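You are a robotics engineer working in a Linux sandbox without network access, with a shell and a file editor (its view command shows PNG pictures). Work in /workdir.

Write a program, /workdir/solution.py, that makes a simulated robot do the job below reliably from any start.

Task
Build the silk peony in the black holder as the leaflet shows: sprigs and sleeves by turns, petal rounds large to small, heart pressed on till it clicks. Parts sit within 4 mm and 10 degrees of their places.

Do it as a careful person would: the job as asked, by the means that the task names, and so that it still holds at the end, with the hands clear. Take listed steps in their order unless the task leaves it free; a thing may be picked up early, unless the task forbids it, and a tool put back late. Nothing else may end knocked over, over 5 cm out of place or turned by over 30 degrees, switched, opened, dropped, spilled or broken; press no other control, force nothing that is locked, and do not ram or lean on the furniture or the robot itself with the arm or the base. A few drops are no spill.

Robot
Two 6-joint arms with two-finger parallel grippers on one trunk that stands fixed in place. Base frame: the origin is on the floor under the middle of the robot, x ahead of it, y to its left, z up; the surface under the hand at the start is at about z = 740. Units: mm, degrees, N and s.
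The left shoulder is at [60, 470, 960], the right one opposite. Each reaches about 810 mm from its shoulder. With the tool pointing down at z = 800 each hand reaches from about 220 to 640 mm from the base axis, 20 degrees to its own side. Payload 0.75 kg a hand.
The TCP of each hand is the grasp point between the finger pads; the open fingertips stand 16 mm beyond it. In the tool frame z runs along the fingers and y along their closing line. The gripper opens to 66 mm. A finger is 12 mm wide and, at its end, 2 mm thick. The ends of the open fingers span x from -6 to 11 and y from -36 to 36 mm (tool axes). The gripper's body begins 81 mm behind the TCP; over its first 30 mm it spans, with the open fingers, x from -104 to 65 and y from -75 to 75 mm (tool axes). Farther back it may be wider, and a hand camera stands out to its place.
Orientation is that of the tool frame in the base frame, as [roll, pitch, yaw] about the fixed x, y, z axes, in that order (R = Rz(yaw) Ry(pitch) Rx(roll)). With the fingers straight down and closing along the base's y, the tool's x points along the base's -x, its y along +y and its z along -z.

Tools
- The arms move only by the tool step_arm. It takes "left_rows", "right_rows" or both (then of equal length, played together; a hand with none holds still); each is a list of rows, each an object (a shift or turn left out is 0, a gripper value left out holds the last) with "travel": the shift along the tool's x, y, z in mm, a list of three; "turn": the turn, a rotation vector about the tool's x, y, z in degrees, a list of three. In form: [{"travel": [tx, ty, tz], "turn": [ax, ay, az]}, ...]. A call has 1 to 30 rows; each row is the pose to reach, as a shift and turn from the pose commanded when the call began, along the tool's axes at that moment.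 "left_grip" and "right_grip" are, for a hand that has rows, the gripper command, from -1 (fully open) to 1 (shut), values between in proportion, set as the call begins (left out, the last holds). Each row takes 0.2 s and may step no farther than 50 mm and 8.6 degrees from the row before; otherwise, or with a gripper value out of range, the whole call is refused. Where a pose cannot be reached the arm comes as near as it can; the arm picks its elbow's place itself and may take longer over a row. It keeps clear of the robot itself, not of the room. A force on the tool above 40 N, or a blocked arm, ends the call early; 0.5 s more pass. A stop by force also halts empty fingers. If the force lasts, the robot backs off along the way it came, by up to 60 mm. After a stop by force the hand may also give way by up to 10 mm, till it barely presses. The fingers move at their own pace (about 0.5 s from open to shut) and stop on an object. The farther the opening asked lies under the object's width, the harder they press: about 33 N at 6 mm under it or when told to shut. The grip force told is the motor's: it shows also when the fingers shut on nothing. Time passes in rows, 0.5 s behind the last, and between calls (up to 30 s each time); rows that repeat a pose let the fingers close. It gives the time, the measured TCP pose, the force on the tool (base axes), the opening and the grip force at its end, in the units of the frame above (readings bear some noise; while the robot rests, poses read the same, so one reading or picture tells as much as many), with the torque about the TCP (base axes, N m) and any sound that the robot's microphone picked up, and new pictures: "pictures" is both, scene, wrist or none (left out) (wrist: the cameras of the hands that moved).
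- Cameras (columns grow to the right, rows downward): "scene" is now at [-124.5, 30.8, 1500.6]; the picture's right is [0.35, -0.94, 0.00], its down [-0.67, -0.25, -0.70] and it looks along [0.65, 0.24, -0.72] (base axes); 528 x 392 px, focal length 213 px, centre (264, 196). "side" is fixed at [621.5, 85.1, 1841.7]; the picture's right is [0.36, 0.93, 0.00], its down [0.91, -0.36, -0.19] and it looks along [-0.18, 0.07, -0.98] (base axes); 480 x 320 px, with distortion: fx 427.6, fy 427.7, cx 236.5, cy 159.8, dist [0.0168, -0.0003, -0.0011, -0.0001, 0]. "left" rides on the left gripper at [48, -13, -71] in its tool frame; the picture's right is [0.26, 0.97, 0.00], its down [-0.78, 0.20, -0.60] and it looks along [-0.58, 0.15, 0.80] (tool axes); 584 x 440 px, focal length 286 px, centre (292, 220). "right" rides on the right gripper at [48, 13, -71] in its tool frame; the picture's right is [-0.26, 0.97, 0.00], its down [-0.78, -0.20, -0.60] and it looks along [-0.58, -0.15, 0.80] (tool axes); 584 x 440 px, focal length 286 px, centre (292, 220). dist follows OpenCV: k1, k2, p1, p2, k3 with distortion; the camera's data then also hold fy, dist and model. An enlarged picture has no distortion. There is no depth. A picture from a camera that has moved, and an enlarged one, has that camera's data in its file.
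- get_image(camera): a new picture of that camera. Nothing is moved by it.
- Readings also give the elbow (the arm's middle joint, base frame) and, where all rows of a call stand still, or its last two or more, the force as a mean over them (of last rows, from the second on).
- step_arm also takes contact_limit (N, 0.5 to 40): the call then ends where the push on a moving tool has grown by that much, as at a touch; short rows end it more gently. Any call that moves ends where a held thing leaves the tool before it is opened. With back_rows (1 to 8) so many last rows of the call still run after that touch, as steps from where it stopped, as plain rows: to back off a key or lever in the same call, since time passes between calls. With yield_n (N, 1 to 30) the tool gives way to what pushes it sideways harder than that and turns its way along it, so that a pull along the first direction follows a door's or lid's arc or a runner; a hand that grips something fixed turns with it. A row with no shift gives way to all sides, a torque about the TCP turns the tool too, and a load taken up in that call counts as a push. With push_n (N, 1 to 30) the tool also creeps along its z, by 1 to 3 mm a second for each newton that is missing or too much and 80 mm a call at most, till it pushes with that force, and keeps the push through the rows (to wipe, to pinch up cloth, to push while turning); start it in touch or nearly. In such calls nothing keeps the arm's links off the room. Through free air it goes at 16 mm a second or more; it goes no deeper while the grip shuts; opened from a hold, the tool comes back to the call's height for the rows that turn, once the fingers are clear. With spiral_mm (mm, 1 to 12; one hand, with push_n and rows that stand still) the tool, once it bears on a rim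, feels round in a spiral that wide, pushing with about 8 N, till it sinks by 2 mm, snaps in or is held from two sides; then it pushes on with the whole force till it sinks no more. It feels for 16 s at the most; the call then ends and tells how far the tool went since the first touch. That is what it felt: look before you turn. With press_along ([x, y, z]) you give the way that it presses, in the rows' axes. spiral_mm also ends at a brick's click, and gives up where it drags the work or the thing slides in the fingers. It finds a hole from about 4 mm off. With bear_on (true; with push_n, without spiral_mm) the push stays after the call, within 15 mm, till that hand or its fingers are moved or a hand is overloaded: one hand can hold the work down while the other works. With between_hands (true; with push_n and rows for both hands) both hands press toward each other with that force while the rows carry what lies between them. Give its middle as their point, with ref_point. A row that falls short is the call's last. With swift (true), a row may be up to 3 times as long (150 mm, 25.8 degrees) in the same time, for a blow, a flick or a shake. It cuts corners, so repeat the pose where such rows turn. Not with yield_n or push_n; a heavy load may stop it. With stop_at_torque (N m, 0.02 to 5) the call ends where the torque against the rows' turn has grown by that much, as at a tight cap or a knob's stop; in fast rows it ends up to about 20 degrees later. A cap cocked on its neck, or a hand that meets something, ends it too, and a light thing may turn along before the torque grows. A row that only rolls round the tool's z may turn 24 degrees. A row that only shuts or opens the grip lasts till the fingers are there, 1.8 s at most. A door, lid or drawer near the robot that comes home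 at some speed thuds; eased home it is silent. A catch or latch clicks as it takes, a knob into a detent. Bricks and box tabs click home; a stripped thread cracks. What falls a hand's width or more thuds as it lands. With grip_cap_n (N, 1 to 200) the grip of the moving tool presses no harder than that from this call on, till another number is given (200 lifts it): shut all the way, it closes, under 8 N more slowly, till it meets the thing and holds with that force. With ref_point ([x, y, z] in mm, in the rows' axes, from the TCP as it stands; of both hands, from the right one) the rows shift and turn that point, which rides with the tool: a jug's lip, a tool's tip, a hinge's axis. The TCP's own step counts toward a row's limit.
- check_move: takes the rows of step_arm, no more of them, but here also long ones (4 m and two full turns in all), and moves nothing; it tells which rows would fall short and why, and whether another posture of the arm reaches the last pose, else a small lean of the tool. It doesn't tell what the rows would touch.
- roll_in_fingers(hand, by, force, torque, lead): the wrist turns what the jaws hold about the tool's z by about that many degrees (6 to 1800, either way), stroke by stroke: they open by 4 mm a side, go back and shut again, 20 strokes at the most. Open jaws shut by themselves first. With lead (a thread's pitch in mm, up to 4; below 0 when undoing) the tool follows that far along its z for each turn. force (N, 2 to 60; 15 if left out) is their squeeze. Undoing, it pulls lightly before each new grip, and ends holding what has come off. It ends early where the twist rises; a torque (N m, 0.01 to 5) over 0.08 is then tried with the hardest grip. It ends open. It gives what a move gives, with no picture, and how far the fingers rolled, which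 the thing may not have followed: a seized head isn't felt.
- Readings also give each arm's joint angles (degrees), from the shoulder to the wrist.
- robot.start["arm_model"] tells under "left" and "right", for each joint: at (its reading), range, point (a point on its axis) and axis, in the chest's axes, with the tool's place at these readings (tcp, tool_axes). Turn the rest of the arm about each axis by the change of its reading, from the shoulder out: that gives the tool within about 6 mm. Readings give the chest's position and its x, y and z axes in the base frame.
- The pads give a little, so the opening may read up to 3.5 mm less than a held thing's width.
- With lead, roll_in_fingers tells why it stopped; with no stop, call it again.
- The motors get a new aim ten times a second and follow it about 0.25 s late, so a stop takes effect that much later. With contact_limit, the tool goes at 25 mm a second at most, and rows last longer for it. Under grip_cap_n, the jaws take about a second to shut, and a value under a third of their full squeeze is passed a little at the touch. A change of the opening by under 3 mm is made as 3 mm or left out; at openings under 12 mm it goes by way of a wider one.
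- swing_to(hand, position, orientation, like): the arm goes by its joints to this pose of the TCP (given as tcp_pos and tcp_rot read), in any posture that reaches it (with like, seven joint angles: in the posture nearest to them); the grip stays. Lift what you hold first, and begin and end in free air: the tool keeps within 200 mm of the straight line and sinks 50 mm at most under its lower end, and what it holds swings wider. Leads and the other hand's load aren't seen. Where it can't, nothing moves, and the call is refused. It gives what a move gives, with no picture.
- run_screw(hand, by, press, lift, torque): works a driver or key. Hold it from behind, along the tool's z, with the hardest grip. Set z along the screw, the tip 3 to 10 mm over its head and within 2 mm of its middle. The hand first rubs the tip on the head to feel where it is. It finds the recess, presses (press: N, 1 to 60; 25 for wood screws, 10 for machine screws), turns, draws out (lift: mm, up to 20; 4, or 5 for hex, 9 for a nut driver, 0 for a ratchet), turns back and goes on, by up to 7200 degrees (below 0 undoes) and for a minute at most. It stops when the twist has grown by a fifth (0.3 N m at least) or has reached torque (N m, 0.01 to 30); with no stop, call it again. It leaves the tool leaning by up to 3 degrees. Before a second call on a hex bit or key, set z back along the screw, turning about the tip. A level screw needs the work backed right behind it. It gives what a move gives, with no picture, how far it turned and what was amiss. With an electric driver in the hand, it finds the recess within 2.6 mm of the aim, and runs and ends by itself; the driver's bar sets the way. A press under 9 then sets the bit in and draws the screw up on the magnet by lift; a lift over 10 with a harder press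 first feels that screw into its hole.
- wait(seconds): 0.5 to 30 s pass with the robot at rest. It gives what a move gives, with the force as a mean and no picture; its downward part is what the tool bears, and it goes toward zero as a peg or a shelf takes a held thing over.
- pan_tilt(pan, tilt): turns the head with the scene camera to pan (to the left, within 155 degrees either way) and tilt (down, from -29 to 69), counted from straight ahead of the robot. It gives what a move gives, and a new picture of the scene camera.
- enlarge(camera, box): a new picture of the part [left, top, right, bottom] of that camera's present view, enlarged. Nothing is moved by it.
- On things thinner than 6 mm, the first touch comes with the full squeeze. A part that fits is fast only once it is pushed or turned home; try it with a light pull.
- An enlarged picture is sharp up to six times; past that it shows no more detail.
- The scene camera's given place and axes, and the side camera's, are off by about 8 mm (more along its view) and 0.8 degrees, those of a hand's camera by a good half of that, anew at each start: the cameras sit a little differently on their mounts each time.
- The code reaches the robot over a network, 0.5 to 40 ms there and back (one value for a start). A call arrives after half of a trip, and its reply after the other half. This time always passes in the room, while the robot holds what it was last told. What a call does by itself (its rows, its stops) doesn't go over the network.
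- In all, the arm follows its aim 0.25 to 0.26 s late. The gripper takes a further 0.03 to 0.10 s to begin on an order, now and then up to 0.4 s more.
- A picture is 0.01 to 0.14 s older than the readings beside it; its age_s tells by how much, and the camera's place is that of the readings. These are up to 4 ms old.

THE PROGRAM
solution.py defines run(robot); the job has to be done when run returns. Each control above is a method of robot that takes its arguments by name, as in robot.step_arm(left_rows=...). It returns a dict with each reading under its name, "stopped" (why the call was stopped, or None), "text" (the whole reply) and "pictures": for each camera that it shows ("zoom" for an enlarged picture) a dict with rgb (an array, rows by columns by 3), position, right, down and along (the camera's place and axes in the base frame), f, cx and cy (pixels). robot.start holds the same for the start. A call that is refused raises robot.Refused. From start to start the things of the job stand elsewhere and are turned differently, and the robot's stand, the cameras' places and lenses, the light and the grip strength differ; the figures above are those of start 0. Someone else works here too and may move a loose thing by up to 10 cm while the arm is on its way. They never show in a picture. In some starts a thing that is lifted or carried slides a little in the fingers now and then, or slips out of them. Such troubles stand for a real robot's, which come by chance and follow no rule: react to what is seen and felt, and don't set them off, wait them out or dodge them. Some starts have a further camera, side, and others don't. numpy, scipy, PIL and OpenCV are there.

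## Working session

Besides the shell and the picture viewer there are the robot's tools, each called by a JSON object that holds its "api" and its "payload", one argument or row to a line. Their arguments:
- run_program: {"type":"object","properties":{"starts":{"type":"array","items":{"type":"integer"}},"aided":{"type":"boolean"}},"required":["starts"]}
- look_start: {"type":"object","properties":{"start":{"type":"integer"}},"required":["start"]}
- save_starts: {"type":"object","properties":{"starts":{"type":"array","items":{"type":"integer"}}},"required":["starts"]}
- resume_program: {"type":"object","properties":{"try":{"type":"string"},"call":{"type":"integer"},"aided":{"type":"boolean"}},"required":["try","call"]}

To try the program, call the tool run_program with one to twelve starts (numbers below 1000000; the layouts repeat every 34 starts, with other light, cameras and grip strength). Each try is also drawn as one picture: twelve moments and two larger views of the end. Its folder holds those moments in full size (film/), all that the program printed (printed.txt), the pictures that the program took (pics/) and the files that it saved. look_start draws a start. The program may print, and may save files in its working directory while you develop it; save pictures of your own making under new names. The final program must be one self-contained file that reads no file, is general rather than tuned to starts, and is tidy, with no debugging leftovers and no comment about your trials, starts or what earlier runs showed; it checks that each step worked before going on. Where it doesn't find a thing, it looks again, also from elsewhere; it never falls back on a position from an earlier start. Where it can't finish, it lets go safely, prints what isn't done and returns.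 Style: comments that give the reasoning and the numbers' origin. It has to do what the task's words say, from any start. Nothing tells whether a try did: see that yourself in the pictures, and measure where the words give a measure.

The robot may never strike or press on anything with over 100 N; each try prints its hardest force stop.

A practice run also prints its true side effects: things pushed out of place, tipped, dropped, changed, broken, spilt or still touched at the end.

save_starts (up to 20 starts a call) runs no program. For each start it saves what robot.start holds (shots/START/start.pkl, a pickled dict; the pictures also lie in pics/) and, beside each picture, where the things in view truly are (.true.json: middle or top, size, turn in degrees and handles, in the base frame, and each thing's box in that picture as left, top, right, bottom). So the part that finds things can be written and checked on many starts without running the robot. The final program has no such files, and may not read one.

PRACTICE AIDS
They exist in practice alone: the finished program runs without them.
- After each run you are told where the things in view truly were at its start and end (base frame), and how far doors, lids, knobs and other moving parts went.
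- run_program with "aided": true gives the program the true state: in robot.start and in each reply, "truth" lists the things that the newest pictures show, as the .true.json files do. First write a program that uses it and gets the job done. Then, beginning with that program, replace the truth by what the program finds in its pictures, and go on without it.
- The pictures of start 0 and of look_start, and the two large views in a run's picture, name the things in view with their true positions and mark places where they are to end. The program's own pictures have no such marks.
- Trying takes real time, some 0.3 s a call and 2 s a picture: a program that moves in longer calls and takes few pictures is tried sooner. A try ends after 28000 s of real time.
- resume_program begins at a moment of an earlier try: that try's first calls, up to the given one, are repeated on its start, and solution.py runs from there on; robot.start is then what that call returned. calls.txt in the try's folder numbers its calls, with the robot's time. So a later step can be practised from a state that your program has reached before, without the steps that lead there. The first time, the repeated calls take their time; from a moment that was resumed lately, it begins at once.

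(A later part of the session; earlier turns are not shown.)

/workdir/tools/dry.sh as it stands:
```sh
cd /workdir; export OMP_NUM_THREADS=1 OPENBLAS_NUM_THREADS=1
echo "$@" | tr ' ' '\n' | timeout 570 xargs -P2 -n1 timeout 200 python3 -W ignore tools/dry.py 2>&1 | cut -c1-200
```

```bash
cd /workdir && grep -v "^travel\|^enter\|^watching" runs/090_start299/log.txt | cut -c1-190 | head -50; sh tools/dry.sh 0 1 2 3 4 5 6 7 8 9 10 11
```

```text
13 1295s survey [('70 mm petal round', [525.0, 260.0, 747.0]), ('56 mm petal round', [594.0, 312.0, 747.0]), ('42 mm petal round', [517.0, -92.0, 747.0]), ('stamen', [678.0, -256.0, 747.0]),
15 1298s travel left [ 30.26 -25.46 138.76  14.15  51.55  26.1 ] 1
17 1300s search [('70 mm petal round', [525.0, 260.0, 748.0]), ('56 mm petal round', [593.0, 311.0, 748.0])]
17 1300s travel left [ 15.55  11.69 120.45  36.2   52.78  34.88] 1
19 1305s search [('42 mm petal round', [593.0, 313.0, 748.0])]
19 1305s travel left [46.63 13.65 88.94 18.14 89.68 61.36] 1
21 1308s search [('70 mm petal round', [525.0, 259.0, 748.0]), ('56 mm petal round', [592.0, 312.0, 748.0])]
21 1308s travel left [63.86 41.18 69.99 -5.45 51.15 79.46] 2
23 1316s search []
23 1316s travel left [ 43.09   1.87 135.08 -14.59  26.33  94.1 ] 3
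26 1326s search [('70 mm petal round', [524.0, 261.0, 748.0])]
26 1326s travel left [ 52.48  10.63 123.29 -35.07  52.06 -26.73] 1
28 1333s search [('70 mm petal round', [525.0, 260.0, 748.0]), ('56 mm petal round', [595.0, 312.0, 748.0])]
28 1333s travel left [ 22.02  27.57  91.5    8.99  55.59 -41.86] 2
30 1338s search [('70 mm petal round', [527.0, 261.0, 748.0]), ('56 mm petal round', [594.0, 313.0, 748.0]), ('84 mm petal round', [539.0, 75.0, 748.0]), ('stamen', [682.0, -252.0, 747.0])]
30 1338s travel left [-13.28 -29.51 114.74   1.62  86.9    0.72] 1
32 1344s draw 84 mm petal round right [538.73  74.72 747.5 ] 30 70 0 45
33 1348s travel right [40.5  58.02 53.64 41.01 37.67 23.56] 1
41 1359s down [0.19 0.35 0.92] [ 0.25 -0.34  0.39] [4.7 4.9 6.3 6.1 5.  6.1 5.9]
42 1361s pinched 0.6 22.4 [0.9, 2.2, 3.0]
50 1371s down [ 0.66 -0.22 -0.57] [ 0.06  0.1  -0.13] [-3.8  5.2  4.7  6.3  5.3  5.8]
52 1373s relocate 84 mm petal round right [525.     6.08 747.5 ] [379.  -39.  747.5] 75.67451994271983
53 1375s travel right [ 44.65  42.22  70.63  23.67  38.58 -48.09] 1
57 1380s inspect 84 mm petal round [534.43  15.68 747.7 ] [9.43 9.6  0.2 ] 0.04202305939941122
64 1389s down [-0.17  0.03 -0.52] [ 0.22 -0.22 -0.71] [3.8 4.  3.9 4.3 3.5 4.7 4.5]
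65 1390s gripped 84 mm petal round 12.5 75.67451994271983 34 [-0.56 -0.   -0.83] [ 8.89  0.   18.12]
66 1391s travel right [ 49.45  32.57 102.04  44.    18.36 -68.06] 3
74 1401s down [-0.26  0.16 -0.37] [0.26 0.19 0.2 ] [3.8 4.4 5.6 5.6 6.3 6.2 6.5]
75 1402s opened 21 21.4
76 1404s travel right [-10.08 -30.16 114.79  -3.19  82.9   -0.55] 1
78 1409s travel left [ 71.25  44.06  65.98 -31.    74.72 102.69] 3
82 1417s inspect 84 mm petal round [377.21 -42.62 747.85] [-1.79 -3.62  0.35] 0.0013311601952442445
88 1423s down [ 0.41 -0.24 -0.71] [0.03 0.02 0.09] [2.5 3.7 4.2 3.8 4.  4.4]
89 1424s gripped 84 mm petal round 11.8 17.076156148371318 30 [-0.5  -0.   -0.87] [ 8.3   0.   19.03]
90 1426s travel left [46.14 12.25 78.04  0.74 61.79  2.86] 2
94 1432s watch [(60, 205), (115, 205)]
94 1432s travel right [ 30.59  53.15  47.53  75.21  81.64 -98.48] 1
96 1438s watching [0.18 0.01 4.94] True
97 1438s travel right [  51.64   13.93  118.17  137.51   33.19 -150.44] 2
99 1444s watching [-0.17  0.18  2.16] True
100 1444s sight 84 mm petal round mouth [ 0.93 -0.58  0.78] 0.1 end [ 0.96 -1.56  1.3 ] 0.05
100 1444s travel right [-10.08 -30.16 114.79  -3.19  82.9   -0.55] 1
114 1462s above 7 [0.25 0.36 2.86]
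115 1462s enter [0.26 0.77 3.46] [-3.5, 2.8, 1.6]
116 1463s enter [-0.59  1.68  3.6 ] [3.0, -2.8, 5.5]
117 1464s enter [0.64 0.88 7.11] [2.1, -3.7, 4.6]
121 1468s led 44.0 [-0.71 -0.57 43.45]
122 1470s opened 21 20.7
123 1471s travel left [-13.28 -29.51 114.74   1.62  86.9    0.72] 1
125 1475s confirm ('round', 84) 13.0
0 ok takes 25 draws 0 blocked ['42 mm', '70 mm'] troubles [] tilt>33: 3 29s
1 ok takes 26 draws 1 blocked ['70 mm'] troubles [] tilt>33: 2 30s
2 ok takes 26 draws 0 blocked [] troubles [] tilt>33: 16 29s
3 ok takes 24 draws 0 blocked [] troubles [] tilt>33: 3 31s
5 ok takes 25 draws 0 blocked [] troubles [] tilt>33: 0 26s
4 ok takes 29 draws 0 blocked ['42 mm', 'sleev', 'sprig'] troubles [] tilt>33: 2 60s
6 ok takes 25 draws 0 blocked ['70 mm', 'stame'] troubles [] tilt>33: 1 30s
8 ok takes 27 draws 1 blocked ['70 mm', 'sleev'] troubles [] tilt>33: 2 34s
7 ok takes 28 draws 0 blocked ['70 mm', '84 mm'] troubles [] tilt>33: 2 46s
9 ok takes 23 draws 1 blocked ['70 mm'] troubles [] tilt>33: 2 25s
10 ok takes 24 draws 1 blocked ['70 mm'] troubles [] tilt>33: 5 28s
11 ok takes 29 draws 0 blocked ['70 mm', 'sleev', 'sprig'] troubles [] tilt>33: 4 54s
```

```bash
cd /workdir && sh tools/dry.sh 12 13 14 15 16 17 18 19 21 22 28 31 32
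```

```text
12 ok takes 24 draws 1 blocked ['70 mm'] troubles [] tilt>33: 3 29s
13 ok takes 25 draws 0 blocked ['70 mm'] troubles [] tilt>33: 10 34s
15 ok takes 25 draws 0 blocked ['sprig'] troubles [] tilt>33: 3 34s
14 ok takes 32 draws 0 blocked ['70 mm', 'sprig'] troubles [] tilt>33: 17 75s
16 ok takes 27 draws 1 blocked ['70 mm', 'stame'] troubles [] tilt>33: 2 39s
17 ok takes 25 draws 0 blocked [] troubles [] tilt>33: 15 28s
18 ok takes 30 draws 0 blocked ['70 mm', 'sprig'] troubles [] tilt>33: 5 56s
19 ok takes 24 draws 1 blocked ['70 mm', 'sleev', 'stame'] troubles [] tilt>33: 4 32s
22 ok takes 25 draws 1 blocked ['70 mm', '84 mm'] troubles [] tilt>33: 4 31s
21 ok takes 25 draws 1 blocked ['70 mm', 'stame'] troubles [] tilt>33: 3 31s
31 ok takes 26 draws 0 blocked [] troubles [] tilt>33: 16 33s
28 ok takes 25 draws 1 blocked ['70 mm', 'sprig'] troubles [] tilt>33: 16 35s
32 ok takes 25 draws 1 blocked ['70 mm'] troubles [] tilt>33: 15 33s
```

```bash
cd /workdir && cat src/30_survey.py
```

```text
# ------------------------------------------------------------------ the kit
# Sizes in mm, measured on the parts. Every part but the heart has a 5 mm hole through its hub.

CUP_HEIGHT = {122: 13, 112: 23, 98: 28, 84: 29, 70: 27, 56: 23, 42: 19}                 # by the round's width
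CUP_RED = {122: 0.06, 112: 0.21, 98: 0.41, 84: 0.67, 70: 1.1, 56: 1.44, 42: 1.2}        # Colours.red near its hub
HUB_HEIGHT = {"round": 7.5, "sprig": 8.5, "sleeve": 22, "calyx": 12, "stamen": 7, "heart": 16, "holder": 40, "stem": 62}
HUB_RADIUS = {"round": 6.5, "sprig": 6.5, "sleeve": 5.5, "calyx": 6.5, "stamen": 6.5, "heart": 6, "stem": 5.5}
TIPPED = 49                                     # degrees by which the calyx leans when it rests on two of its sepals
STEM_REST, TIP = TABLE + 17, TABLE + 246        # heights of the stem on its rest, and of its tip once it stands

# The leaflet's steps, as kind and width, and the height of the topmost hub after each. The stem's thick foot ends at 72 mm.
STEPS = ([("stem", 0)] + [("sprig", 0), ("sleeve", 0)] * 3 + [("calyx", 0)] + [("round", width) for width in CUP_HEIGHT]
         + [("stamen", 0), ("heart", 0)])
SEATS = TABLE + 72 + np.cumsum([0] + [HUB_HEIGHT[kind] for kind, _ in STEPS[1:]])


class Part:
    """A thing on the table. top is the upper middle of its hub, yaw the direction of its length."""

    def __init__(self, kind, top, yaw=0.0, width=0):
        self.kind, self.top, self.yaw, self.width = kind, np.array(top, float), yaw, width
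        self.axis = UP

    def __str__(self):
        return f"{self.width} mm petal round" if self.width else self.kind

    def lying(self):
        return self.axis[2] < 0.7

    def moved(self, spot, swing):
        """The same part on a spot of the table, turned by swing. What lay stays lying, but for the calyx."""
        part = Part(self.kind, spot + UP * HUB_HEIGHT[self.kind], self.yaw + swing, self.width)
        if self.lying() and self.kind != "calyx":
            part.axis = turn([0, 0, swing]) @ self.axis
            part.top = spot + UP * HUB_RADIUS[self.kind] + part.axis * HUB_HEIGHT[self.kind]
        return part

    def distance(self, other):
        """From this part's edge to the other's hub."""
        return min(norm((other.top - middle)[:2]) - radius for middle, radius, _ in self.discs())

    def discs(self):
        """What it takes up, as upright cylinders: middle, radius and height of the top."""
        top = self.top
        if self.kind == "round":
            return [(top, self.width / 2, top[2] - HUB_HEIGHT["round"] + CUP_HEIGHT[self.width])]
        if self.kind == "sprig":
            return [(top, 6.5, top[2])] + [(top + way * along * heading(self.yaw), radius, top[2] + 3) for way in (-1, 1)
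                                          for along, radius in ((11, 3), (17, 6), (26, 12), (38, 16), (50, 13), (62, 7))]
        if self.kind == "holder":
            return [(top, 30, top[2]), (top, 50, TABLE + 14)]
        radius, height = {"sleeve": (5.5, 0), "calyx": (16, 0), "stamen": (11, 9), "heart": (8, 0), "stem": (6, 174)}[self.kind]
        if self.lying():
            return [(top - self.axis * along, radius, top[2] + radius) for along in range(-height, HUB_HEIGHT[self.kind], 4)]
        return [(top, radius, top[2] + height)]


# ------------------------------------------------------------------- colours

class Colours:
    """Logarithmic brightness and colour ratios against the table's own colour, which takes out the light's cast."""

    # Hue (the angle of blue/green over red/green) from, to, and least strength of each material.
    KINDS = {"green": (-155, -116, 0.25), "lime": (-116, -92, 0.17), "gold": (-92, -65, 0.42),
             "wood": (-65, -35, 0.2), "pink": (-5, 72, 0.045)}

    def __init__(self, rgb, white, blur=1.0):
        level = np.log((cv2.GaussianBlur(rgb.astype(np.float32), (0, 0), blur) + 6) / (white + 6)).astype(np.float32)
        self.light = level[..., 1]
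        self.red, self.blue = level[..., 0] - level[..., 1], level[..., 2] - level[..., 1]
        self.hue, self.strength = np.degrees(np.arctan2(self.blue, self.red)), np.hypot(self.red, self.blue)

    def __getitem__(self, kind):
        low, high, strength = self.KINDS[kind]
        return (self.hue > low) & (self.hue < high) & (self.strength > strength)


def disc(radius, inner=-1.0):
    """A disc or ring with soft edges; radii in pixels."""
    span = np.arange(-np.ceil(radius), np.ceil(radius) + 1)
    distance = np.hypot(span[:, None], span)
    return (np.clip(radius + 0.5 - distance, 0, 1) * np.clip(distance + 0.5 - inner, 0, 1)).astype(np.float32)


def mean_over(image, kernel):
    return cv2.filter2D(image.astype(np.float32), -1, kernel / kernel.sum(), borderType=cv2.BORDER_REPLICATE)


def grown(mask, radius):
    return cv2.distanceTransform((~mask).astype(np.uint8), cv2.DIST_L2, 5) <= radius


def peaks(score, least, apart):
    """Row and column of the local maxima above least, best first."""
    found = []
    cells = np.argwhere((score > least) & (score == ndimage.maximum_filter(score, 3)))
    for cell in sorted(cells, key=lambda c: -score[tuple(c)]):
        if all(norm(cell - other) > apart for other in found):
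            found.append(cell)
    return found


def blobs(mask, least):
    """The cells of each connected patch of at least so many, largest first."""
    labels = ndimage.label(mask, np.ones((3, 3)))[0]
    found = [np.column_stack(cells) for cells in ndimage.value_indices(labels, ignore_value=0).values()]
    return sorted((cells for cells in found if len(cells) >= least), key=len, reverse=True)


class Chart:
    """A level plane as a grid, rows along x and columns along y, on which pictures are seen from straight above."""

    def __init__(self, low, high, z, step=1.0):
        self.low, self.step = at_height(low, z), step
        x, y = np.meshgrid(np.arange(low[0], high[0], step), np.arange(low[1], high[1], step), indexing="ij")
        self.points, self.shape = np.stack([x, y, np.full(x.shape, z)], -1), x.shape

    def point(self, cell):
        return self.low + self.step * np.r_[cell, 0]

    def cell(self, points):
        return (np.asarray(points)[..., :2] - self.low[:2]) / self.step

    def index(self, points):
        return tuple(np.moveaxis(np.clip(np.rint(self.cell(points)), 0, np.array(self.shape) - 1).astype(int), -1, 0))

    def draw(self, views):
        """The pictures, which share one eye, blended; and where there is any."""
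        total, weights = np.zeros(self.shape + (3,), np.float32), np.zeros(self.shape, np.float32)
        for view in views:
            pixel = view.pixel(self.points).astype(np.float32)
            weight = np.clip(np.minimum(pixel, view.size - 1 - pixel).min(-1), 0, 30) * view.clear(pixel)
            total += cv2.remap(view.rgb.astype(np.float32), pixel, None, cv2.INTER_LINEAR) * weight[..., None]
            weights += weight
        return total / np.maximum(weights, 1e-6)[..., None], weights > 0

    def outline(self, points, eye=None):
        """Mask of the convex outline of points in space, as it appears from eye, or from straight above."""
        if eye is not None:
            points = eye + (points - eye) * (self.low[2] - eye[2]) / np.minimum(points[:, 2:] - eye[2], -10)
        corners = cv2.convexHull(np.rint(self.cell(points)[:, ::-1] * 16).astype(np.int32))
        return cv2.fillConvexPoly(np.zeros(self.shape, np.uint8), corners, 1, shift=4) > 0


def circle(middle, radius, count=24):
    angles = np.arange(count) * 2 * np.pi / count
    return middle + radius * np.column_stack([np.cos(angles), np.sin(angles), np.zeros(count)])


def cylinder(middle, radius, low, high):
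    return np.r_[circle(at_height(middle, low), radius), circle(at_height(middle, high), radius)]


# -------------------------------------------------------------------- survey

class Survey:
    """The parts that the pictures of one eye show, found by colour and shape on a 1 mm chart of the table."""

    def __init__(self, views, white, flower=None):
        self.chart = chart = Chart((190, -570), (890, 680), TABLE + 7)
        self.eye = views[0].place
        rgb, self.seen = chart.draw(views)
        self.colours = colours = Colours(rgb, white)
        if flower is not None:
            self.seen &= ~chart.outline(flower, self.eye)
        # The leaflets show flowers too. They, and the wall, are bright and bluer than the table.
        paper = self.seen & (colours.blue - colours.red > 0.075) & (colours.strength < 0.25) & (colours.light > -0.45)
        self.paper = np.zeros(chart.shape, bool)
        for cells in blobs(~grown(~paper, 1), 5000):
            self.paper[tuple(cells.T)] = True
        self.paper = ndimage.binary_fill_holes(~grown(~grown(self.paper, 25), 22))
        self.open = self.seen & ~self.paper
        self.green = colours["green"] & self.open
        self.parts = []
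        for find in (self.find_rounds, self.find_holder, self.find_sprigs, self.find_stem, self.find_small):
            self.parts += find()

    def point(self, cell, z):
        """The point at height z that appears in this cell."""
        way = self.chart.point(cell) - self.eye
        return self.eye + way * (z - self.eye[2]) / way[2]

    def hides(self, part):
        """Whether a part that was not found would be out of sight, or partly so, where it last stood."""
        outline = self.chart.outline(cylinder(part.top, 20, TABLE, part.top[2]), self.eye)
        found = any(other.kind == part.kind and norm(other.top - part.top) < 25 for other in self.parts)
        return not found and not self.seen[outline].all()

    def find_rounds(self):
        """Pale green hubs in pink. The width is taken across the line of sight, where the cup's height does not add."""
        colours, chart, rounds = self.colours, self.chart, []
        around = mean_over(colours["pink"], disc(18, 12))
        score = mean_over(colours["lime"] | colours["green"], disc(6.5)) * (around > 0.6) * self.open
        for cell in peaks(score, 0.3, 25):
            top = self.point(cell, TABLE + HUB_HEIGHT["round"])
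            pink = np.median(colours.red[chart.index(circle(top, 16))])
            away = azimuth_of(top - self.eye)
            cup = ndimage.label(~grown(~grown(colours.red > min(0.5 * pink, 0.45), 2), 2))[0]
            cells = np.argwhere(cup == np.bincount(cup[chart.index(circle(top, 16))], minlength=2)[1:].argmax() + 1) - cell
            along, across = cells @ heading(away)[:2], cells @ heading(away + 90)[:2]
            across = across[abs(along - 10) < 16]
            if len(across):
                width = 2 * min(-across.min(), across.max()) if abs(across.min() + across.max()) > 20 else np.ptp(across)
                width = min(CUP_RED, key=lambda w: abs(w + 2 - width) / 10 + abs(np.log((abs(pink) + 0.1) / (CUP_RED[w] + 0.1))) / 0.2)
                rounds.append(Part("round", top, width=width))
        return rounds

    def find_holder(self):
        """The brass ring in black."""
        colours = self.colours
        black = (colours.light < -0.8) & (colours.strength < 0.25)
        score = mean_over(colours["gold"], disc(11.5, 6)) * (mean_over(black, disc(28, 16)) > 0.7) * self.open
        return [Part("holder", self.point(cell, TABLE + 40)) for cell in peaks(score, 0.25, 50)[:1]]

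    def find_sprigs(self):
        """Two leaves, about 60 by 30 mm each, that stand out from what is round them."""
        shape = np.zeros((161, 161), np.uint8)
        for column in (42, 118):
            cv2.ellipse(shape, (column, 80), (29, 13), 0, 0, 360, 1, -1)
        kernel = shape / shape.sum()
        band = grown(shape > 0, 11) & ~grown(shape > 0, 5)
        kernel = (kernel - 0.7 * band / band.sum()).astype(np.float32)
        yaws = np.arange(0, 180, 4.0)
        kernels = [ndimage.rotate(kernel, yaw - 90, reshape=False, order=1) for yaw in yaws]
        scores = np.array([cv2.filter2D(self.green.astype(np.float32), -1, turned) for turned in kernels])
        sprigs = []
        for row, column in peaks(scores.max(0), 0.62, 24):
            best = scores[:, row, column].argmax()
            if (np.pad(self.green, 80)[row:row + 161, column:column + 161] * kernels[best]).sum() > 0.6:    # leaves not yet taken
                sprigs.append(Part("sprig", self.point((row, column), TABLE + 7) + 1.5 * UP, yaws[best]))
                for middle, radius, top in sprigs[-1].discs():
                    self.green &= ~self.chart.outline(cylinder(middle, radius + 4, TABLE, top), self.eye)
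        return sprigs

    def find_stem(self):
        """The one long green thing. Its thick foot counts as its hub."""
        thin = self.open & (self.colours.red < -0.1) & (self.colours.blue < -0.1) & grown(self.green, 12)
        for cells in blobs(grown(thin, 4), 1500):
            way = np.linalg.svd(cells - cells.mean(0), full_matrices=False)[2][0]
            along = cells @ way
            if np.ptp(along) > 170 and (cells @ [way[1], -way[0]]).std() < 7:
                if along.mean() < (along.min() + along.max()) / 2:
                    way, along = -way, -along
                end = self.point(cells.mean(0) + way * (along.max() - 4 - along.mean()), STEM_REST)
                stem = Part("stem", end - np.r_[way, 0] * HUB_HEIGHT["stem"])
                stem.axis = -np.r_[way, 0]
                for middle, radius, top in stem.discs():
                    self.green &= ~self.chart.outline(cylinder(middle, radius + 3, top - 12, top), self.eye)
                return [stem]
        return []

    def find_small(self):
        colours, found = self.colours, []
        free = self.open & ~grown(colours["pink"] & (colours.strength > 0.15), 3)
        for part in self.parts:
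            if part.kind in ("round", "holder"):
                free &= ~self.chart.outline(cylinder(part.top, 16, TABLE, part.top[2]), self.eye)
        for kind, mask in (("stamen", colours["gold"]), ("heart", colours["lime"] & (colours.strength > 0.4))):
            score = mean_over(mask & free, disc(9))
            for cell in peaks(score, 0.35, 30)[:1]:
                found.append(Part(kind, at_height(self.point(cell, TABLE + 10), TABLE + HUB_HEIGHT[kind])))
                self.green &= ~self.chart.outline(circle(self.chart.point(cell), 10))
        for cells in blobs(~grown(~(self.green & free), 1), 70):
            kind = "calyx" if np.linalg.svd(cells - cells.mean(0), compute_uv=False)[1] / np.sqrt(len(cells)) > 4.6 else "sleeve"
            height = HUB_HEIGHT[kind]
            found.append(Part(kind, at_height(self.point(cells.mean(0), TABLE + height / 2), TABLE + height)))
        return found
```

```bash
cd /workdir && cat src/35_close.py src/40_calibrate.py
```

```text
# ------------------------------------------------------------ close pictures

def summit(score, cell, span):
    """The middle of the peak at cell, to a fraction of a cell."""
    near = score[cell[0] - span:cell[0] + span + 1, cell[1] - span:cell[1] + span + 1]
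    return np.array(cell) - span + ndimage.center_of_mass(np.maximum(near - 0.9 * near.max(), 0))


def match_hole(view, white, part, window, middle):
    """Pixel of a dark spot in a ring of the part's colour, within window mm of middle; None if there is none.

    The picture is drawn onto the hub's level face, where the hole is round again."""
    step = 0.25 if window < 15 else 0.4
    chart = Chart(middle - window - 18, middle + window + 18, middle[2], step)
    rgb, seen = chart.draw([view])
    colours = Colours(rgb, white, 0.3 / step)
    hole, rim = (6, 10.5) if part.kind == "holder" else (2.5, 5.2)
    ring = disc(rim / step, (hole + 0.5) / step)
    dark = mean_over(colours.light, disc((hole - 0.2) / step))
    score = mean_over(colours.light, ring) - dark
    red, blue = mean_over(colours.red, ring), mean_over(colours.blue, ring)
    if part.kind == "round":
        cup = mean_over(colours.red, disc(17 / step, 12 / step))
        fits = (blue < -0.08) & (red < cup - 0.04)
        if view.place[2] > middle[2] + 30:      # from above the cup lies all round it, and its colour tells the rounds apart
            fits &= abs(np.log((abs(cup) + 0.2) / (CUP_RED[part.width] + 0.2))) < 0.3
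    elif part.kind in ("holder", "stamen"):
        fits = (blue < (-0.3 if part.kind == "stamen" else -0.12)) & (red > 0)      # glare pales the brass
    else:
        fits = (blue < -0.2) & (red < (0.05 if part.kind == "heart" else -0.15))
    # An edge or a shadow is dark on one side only; a hole is darker than every side of its ring.
    smooth, reach = cv2.GaussianBlur(colours.light, (0, 0), 0.7 / step), (hole + rim) / 2 / step
    least = np.min([ndimage.shift(smooth, way[:2], order=0, mode="nearest") for way in circle(0, reach, 8)], 0) - dark
    fits &= (least > 0.08) & ~grown(~seen, rim / step) & (norm(chart.points - middle) < window)
    if not fits.any():
        return None
    cell = np.unravel_index(np.where(fits, score + least, 0).argmax(), chart.shape)
    return view.pixel(chart.point(summit(score, cell, int(1.5 / step))))


def find_hole(view, white, part, window):
    """Pixel of the hole in the top of a standing part; None unless the view looks well down on it."""
    if view.shows(part.top) and unit(part.top - view.place)[2] < -0.6:
        return match_hole(view, white, part, window, part.top)
    return None


# The ends that are found by their outline: radius at each height, counted from the end.
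ENDS = {"wire": ((1.1, 0), (2.1, -2.5), (2.1, -4)), "stem": ((4.5, 0), (5.5, 2), (5.5, 8)),
        "stamen": ((6.5, 0), (6.5, 5)), "heart": ((6, 0), (6, 6))}


def find_end(view, white, kind, end, window):
    """Pixel of such an end, which is upright: its outline must be filled with its colour, and have none round it."""
    step, sight, length = 0.1, end - view.place, abs(ENDS[kind][-1][1])
    span, across = np.arange(-window - 10, window + 10, step), unit(np.cross(sight, UP))
    points = end + span[:, None, None] * UP + span[:, None] * across
    colours = Colours(cv2.remap(view.rgb, view.pixel(points).astype(np.float32), None, cv2.INTER_LINEAR), white, 1.5)
    if kind in ("stamen", "heart"):
        tint = (colours["gold"] | colours["lime"]) & (colours.strength > 0.4)
    else:
        tint = np.clip(np.minimum(-colours.red, -colours.blue) / 0.15, 0, 1)
    squash = np.array([1, sight[2] / norm(sight[:2])])      # how a level circle appears on this upright plane
    outline = np.concatenate([circle(0, radius)[:, :2] * squash + [0, height] for radius, height in ENDS[kind]])
    rod = cv2.fillConvexPoly(np.zeros((161, 161), np.uint8), cv2.convexHull(np.rint(80 + outline / step).astype(np.int32)), 1) > 0
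    near = abs(np.arange(-80, 81) * step)[:, None] < length
    score = mean_over(tint, np.float32(rod & near)) - mean_over(tint, np.float32(grown(rod, 1.5 / step) & ~rod & near))
    cell = np.unravel_index(np.where(norm(points - end) < window, score, 0).argmax(), score.shape)
    if score[cell] < 0.35:
        return None
    return view.pixel(end + (span[0] + step * summit(score, cell, 5)) @ np.array([UP, across]))


def triangulate(views, pixels):
    """The point that the views show in these pixels, and how far it is from the farthest of their rays."""
    places, rays = np.array([view.place for view in views]), np.array([view.ray(pixel) for view, pixel in zip(views, pixels)])
    across = np.eye(3) - np.einsum("ki,kj->kij", rays, rays)
    point = np.linalg.solve(across.sum(0), np.einsum("kij,kj->i", across, places))
    return point, norm(np.einsum("kij,kj->ki", across, point - places)).max()


# Outlines of the small parts: radius at each height.
PROFILE = {"sleeve": ((5.5, 0), (5.5, 22)), "stem": ((4.5, 0), (5.5, 2), (5.5, 60), (4.5, 62)), "stamen": ((6.5, 0), (11.2, 14.5), (10.4, 15.8)),
           "heart": ((6, 0), (8.2, 11), (8.2, 13.4), (5.8, 15.6), (3, 16.6), (0, 17)), "calyx": ((6.5, 0), (15.5, 9.5), (6.5, 12))}


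def fit_outline(views, white, part):
    """Top and axis of a small part, however it lies, from its outline in several views; and the mean miss in mm."""
    shape = np.concatenate([circle(UP * (height - HUB_HEIGHT[part.kind] / 2), radius) for radius, height in PROFILE[part.kind]])
    middle, ways, reaches, centres = part.top - part.axis * HUB_HEIGHT[part.kind] / 2, circle(0, 1)[:, :2], [], []
    for view in views:
        colours, scale = Colours(view.rgb, white, 1.5), view.focal / view.depth(middle)
        mask = {"stamen": colours["gold"], "heart": colours["lime"] & (colours.strength > 0.4)}.get(part.kind, colours["green"])
        if part.kind == "stamen" and mask.any():        # without its paler reflection in varnished wood
            mask &= colours.strength > 0.53 * np.percentile(colours.strength[mask], 90)
        mask = ~grown(~grown(mask, 0.7 * scale), 0.7 * scale)
        if part.kind == "stem":         # without its wire
            mask &= grown(~grown(~mask, 3.5 * scale), 5 * scale)
        patches = [cells[:, ::-1] for cells in blobs(mask, 50 * scale ** 2)]
        if not patches:
            return None, None, np.inf
        pixels = min(patches, key=lambda pixels: norm(pixels.mean(0) - view.pixel(middle)))
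        reaches.append((pixels @ ways.T).max(0))
        centres.append(pixels.mean(0))
    middle = triangulate(views, centres)[0]

    def misses(values):             # place, turn, and the arm's play of some 2 mm between the first view and the last
        points, play = values[:3] + shape @ turn([*values[3:5], 0]).T, values[5:]
        return np.concatenate([((view.pixel(points + play * (view is views[0])) @ ways.T).max(0) - reach) * view.depth(middle) / view.focal
                               for view, reach in zip(views, reaches)] + [0.3 * play])

    fits = [least_squares(misses, np.r_[middle, start[:2], 0, 0, 0], loss="soft_l1", f_scale=0.4, x_scale=[1, 1, 1, 5, 5, 1, 1, 1], ftol=1e-3)
            for start in [np.ones(2), np.array([178, 1]), *circle(0, 90, 6)]]
    best = min(fits, key=lambda fit: fit.cost)
    axis = turn([*best.x[3:5], 0])[:, 2]
    if part.kind in ("sleeve", "stem") and axis @ (part.axis + 0.1 * UP) < 0:       # their ends are alike
        axis = -axis
    return best.x[:3] + axis * HUB_HEIGHT[part.kind] / 2, axis, abs(best.fun).mean()


# --------------------------------------------------------------- calibration

FINGER_CORNERS = np.array([[8.7, -32.8, 15.2], [8.7, 32.8, 15.2]])     # the open pads' corners nearest the camera


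def find_fingers(arm, views):
    """The fingers are what is dark in all pictures. Gives their mask and the pixels of their tips' corners."""
    bright = np.sort([view.rgb[..., 1] for view in views], 0)[-2].astype(np.float32)
    limit = 0.25 * np.median(bright[:100]) + 0.75 * np.percentile(bright, 12)
    labels = ndimage.label(bright < 1.3 * limit)[0]
    nominal = View(arm.robot.start["pictures"][arm.side], *arm.mount)
    covered, corners = np.zeros(bright.shape, bool), []
    for corner in FINGER_CORNERS:
        cells = np.argwhere(np.isin(labels, labels[-60:, :120] if corner[1] < 0 else labels[-60:, -120:]) & (labels > 0))
        covered[tuple(cells.T)] = True
        way = unit(nominal.pixel(corner + [1, -np.sign(corner[1]), 1]) - nominal.pixel(corner))
        cells = cells[norm(cells[:, ::-1] - nominal.pixel(corner)) < 70]
        rough = cells[(cells[:, ::-1] @ way).argmax(), ::-1]
        # Eight times enlarged, the outline at half brightness gives the corner to a fraction of a pixel.
        patch = cv2.resize(cv2.getRectSubPix(bright, (13, 13), rough.astype(float).tolist()), None, fx=8, fy=8, interpolation=cv2.INTER_CUBIC)
        inside = (np.argwhere(patch < np.percentile(patch, (8, 70)).mean())[:, ::-1] - 51.5) / 8
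        corners.append(rough + inside[inside @ way > (inside @ way).max() - 0.3].mean(0) + 0.6 * way)
    return grown(covered, 3), np.array(corners)


def adjust(arms, scene, parts, sightings):
    """Bundle adjustment of both arms' errors, the scene camera's and the hubs' places to all sightings of the hubs.

    Gives these values, and the median miss in pixels."""
    # How far off each may be: joint offsets, foot and hand camera of each arm, scene camera, hubs.
    spread = np.r_[np.tile(np.repeat([3, 3, 5, 0.7, 6, 0.6], 3), 2), np.repeat([8, 0.8], 3),
                   np.ravel([[30, 30, 0.1 if part.kind in ("round", "holder") else 6] for part in parts])]
    guess = np.r_[np.zeros(42), np.ravel([part.top for part in parts])]
    columns = [[np.array(column) for column in zip(*seen)] for seen in sightings]

    def misses(values):
        tops, out = values[42:].reshape(-1, 3), []
        for number, (arm, (which, pixels, focal, joints)) in enumerate(zip(arms + [None], columns)):
            if arm:
                errors = values[18 * number:18 * number + 18]
                place, axes = arm.camera(joints, errors)
                hand = View(arm.robot.start["pictures"][arm.side], *arm.camera_on_hand(errors))
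                out.append((hand.pixel(FINGER_CORNERS) - arm.corners).ravel() * 2)
            else:
                place, axes = scene[0] + values[36:39], (turn(values[39:42]) @ scene[1])[None]
            local = ((tops[which] - place)[:, None] @ axes)[:, 0]
            out.append((focal[:, None] * local[:, :2] / local[:, 2:] - pixels).ravel() * 2)     # good to half a pixel
        return np.concatenate(out)

    def fit(start, damped):         # a sighting may be false, so large misses count for less
        return least_squares(lambda values: np.r_[(values - guess) / spread, damped(misses(values))], start, x_scale=spread, ftol=1e-4).x

    values = fit(fit(np.r_[arms[0].errors, arms[1].errors, guess[36:]], lambda miss: miss / (1 + miss ** 2) ** 0.25), np.arcsinh)
    return values, np.median(abs(misses(values))) / 2


def study_poses(arm, marks, count):
    """Joint angles, as unlike each other as can be, that point the camera at the marks from well above the things."""
    found, sight = [], arm.mount[1] @ unit([0, -0.25, 1])
    for mark, swing, tilt, cant, distance in itertools.product(marks, (-70, -35, 0, 35, 70), (-20, -5, 10), (-18, 0, 18), (210, 330)):
        axes = lean(azimuth_of(mark - SHOULDER[arm.side]) + swing, tilt) @ turn([cant, 0, 0])
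        tcp = mark - axes @ (sight * distance + arm.mount[0])
        joints, hull = arm.solve(tcp, axes), tcp + np.r_[BODY, [PAD]] @ axes.T
        if (joints is not None and 30 < joints[2] < 140 and abs(joints[3]) < 70 and joints[4] > 25 and (axes @ sight)[2] < -0.8
                and hull[:, 0].max() < 570 and hull[:, 2].min() > TABLE + 85 and tcp[0] > 260):
            found.append(joints)
    found = np.array(found)
    scaled, chosen = found / found.std(0), [0]
    while len(chosen) < count:
        chosen.append(norm(scaled[:, None] - scaled[chosen]).min(1).argmax())
    rest, tour = list(found[chosen]), [arm.joints()]
    while rest:
        tour.append(rest.pop(norm(np.array(rest) - tour[-1]).argmin()))
    return tour[1:]


def table_colour(views):
    """Most of the middle of the table is bare."""
    drawn = [Chart((340, -250), (640, 450), TABLE, 8).draw([view]) for view in views]
    return np.median(np.concatenate([rgb[seen] for rgb, seen in drawn]), 0)
```

```bash
cd /workdir && rm -rf backup/src_090 && cp -r src backup/src_090 && python3 tools/final.py && cp solution.py backup/final_091.py && python3 -m py_compile solution.py
```

```text
unused run
1734 lines, widest 155
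```

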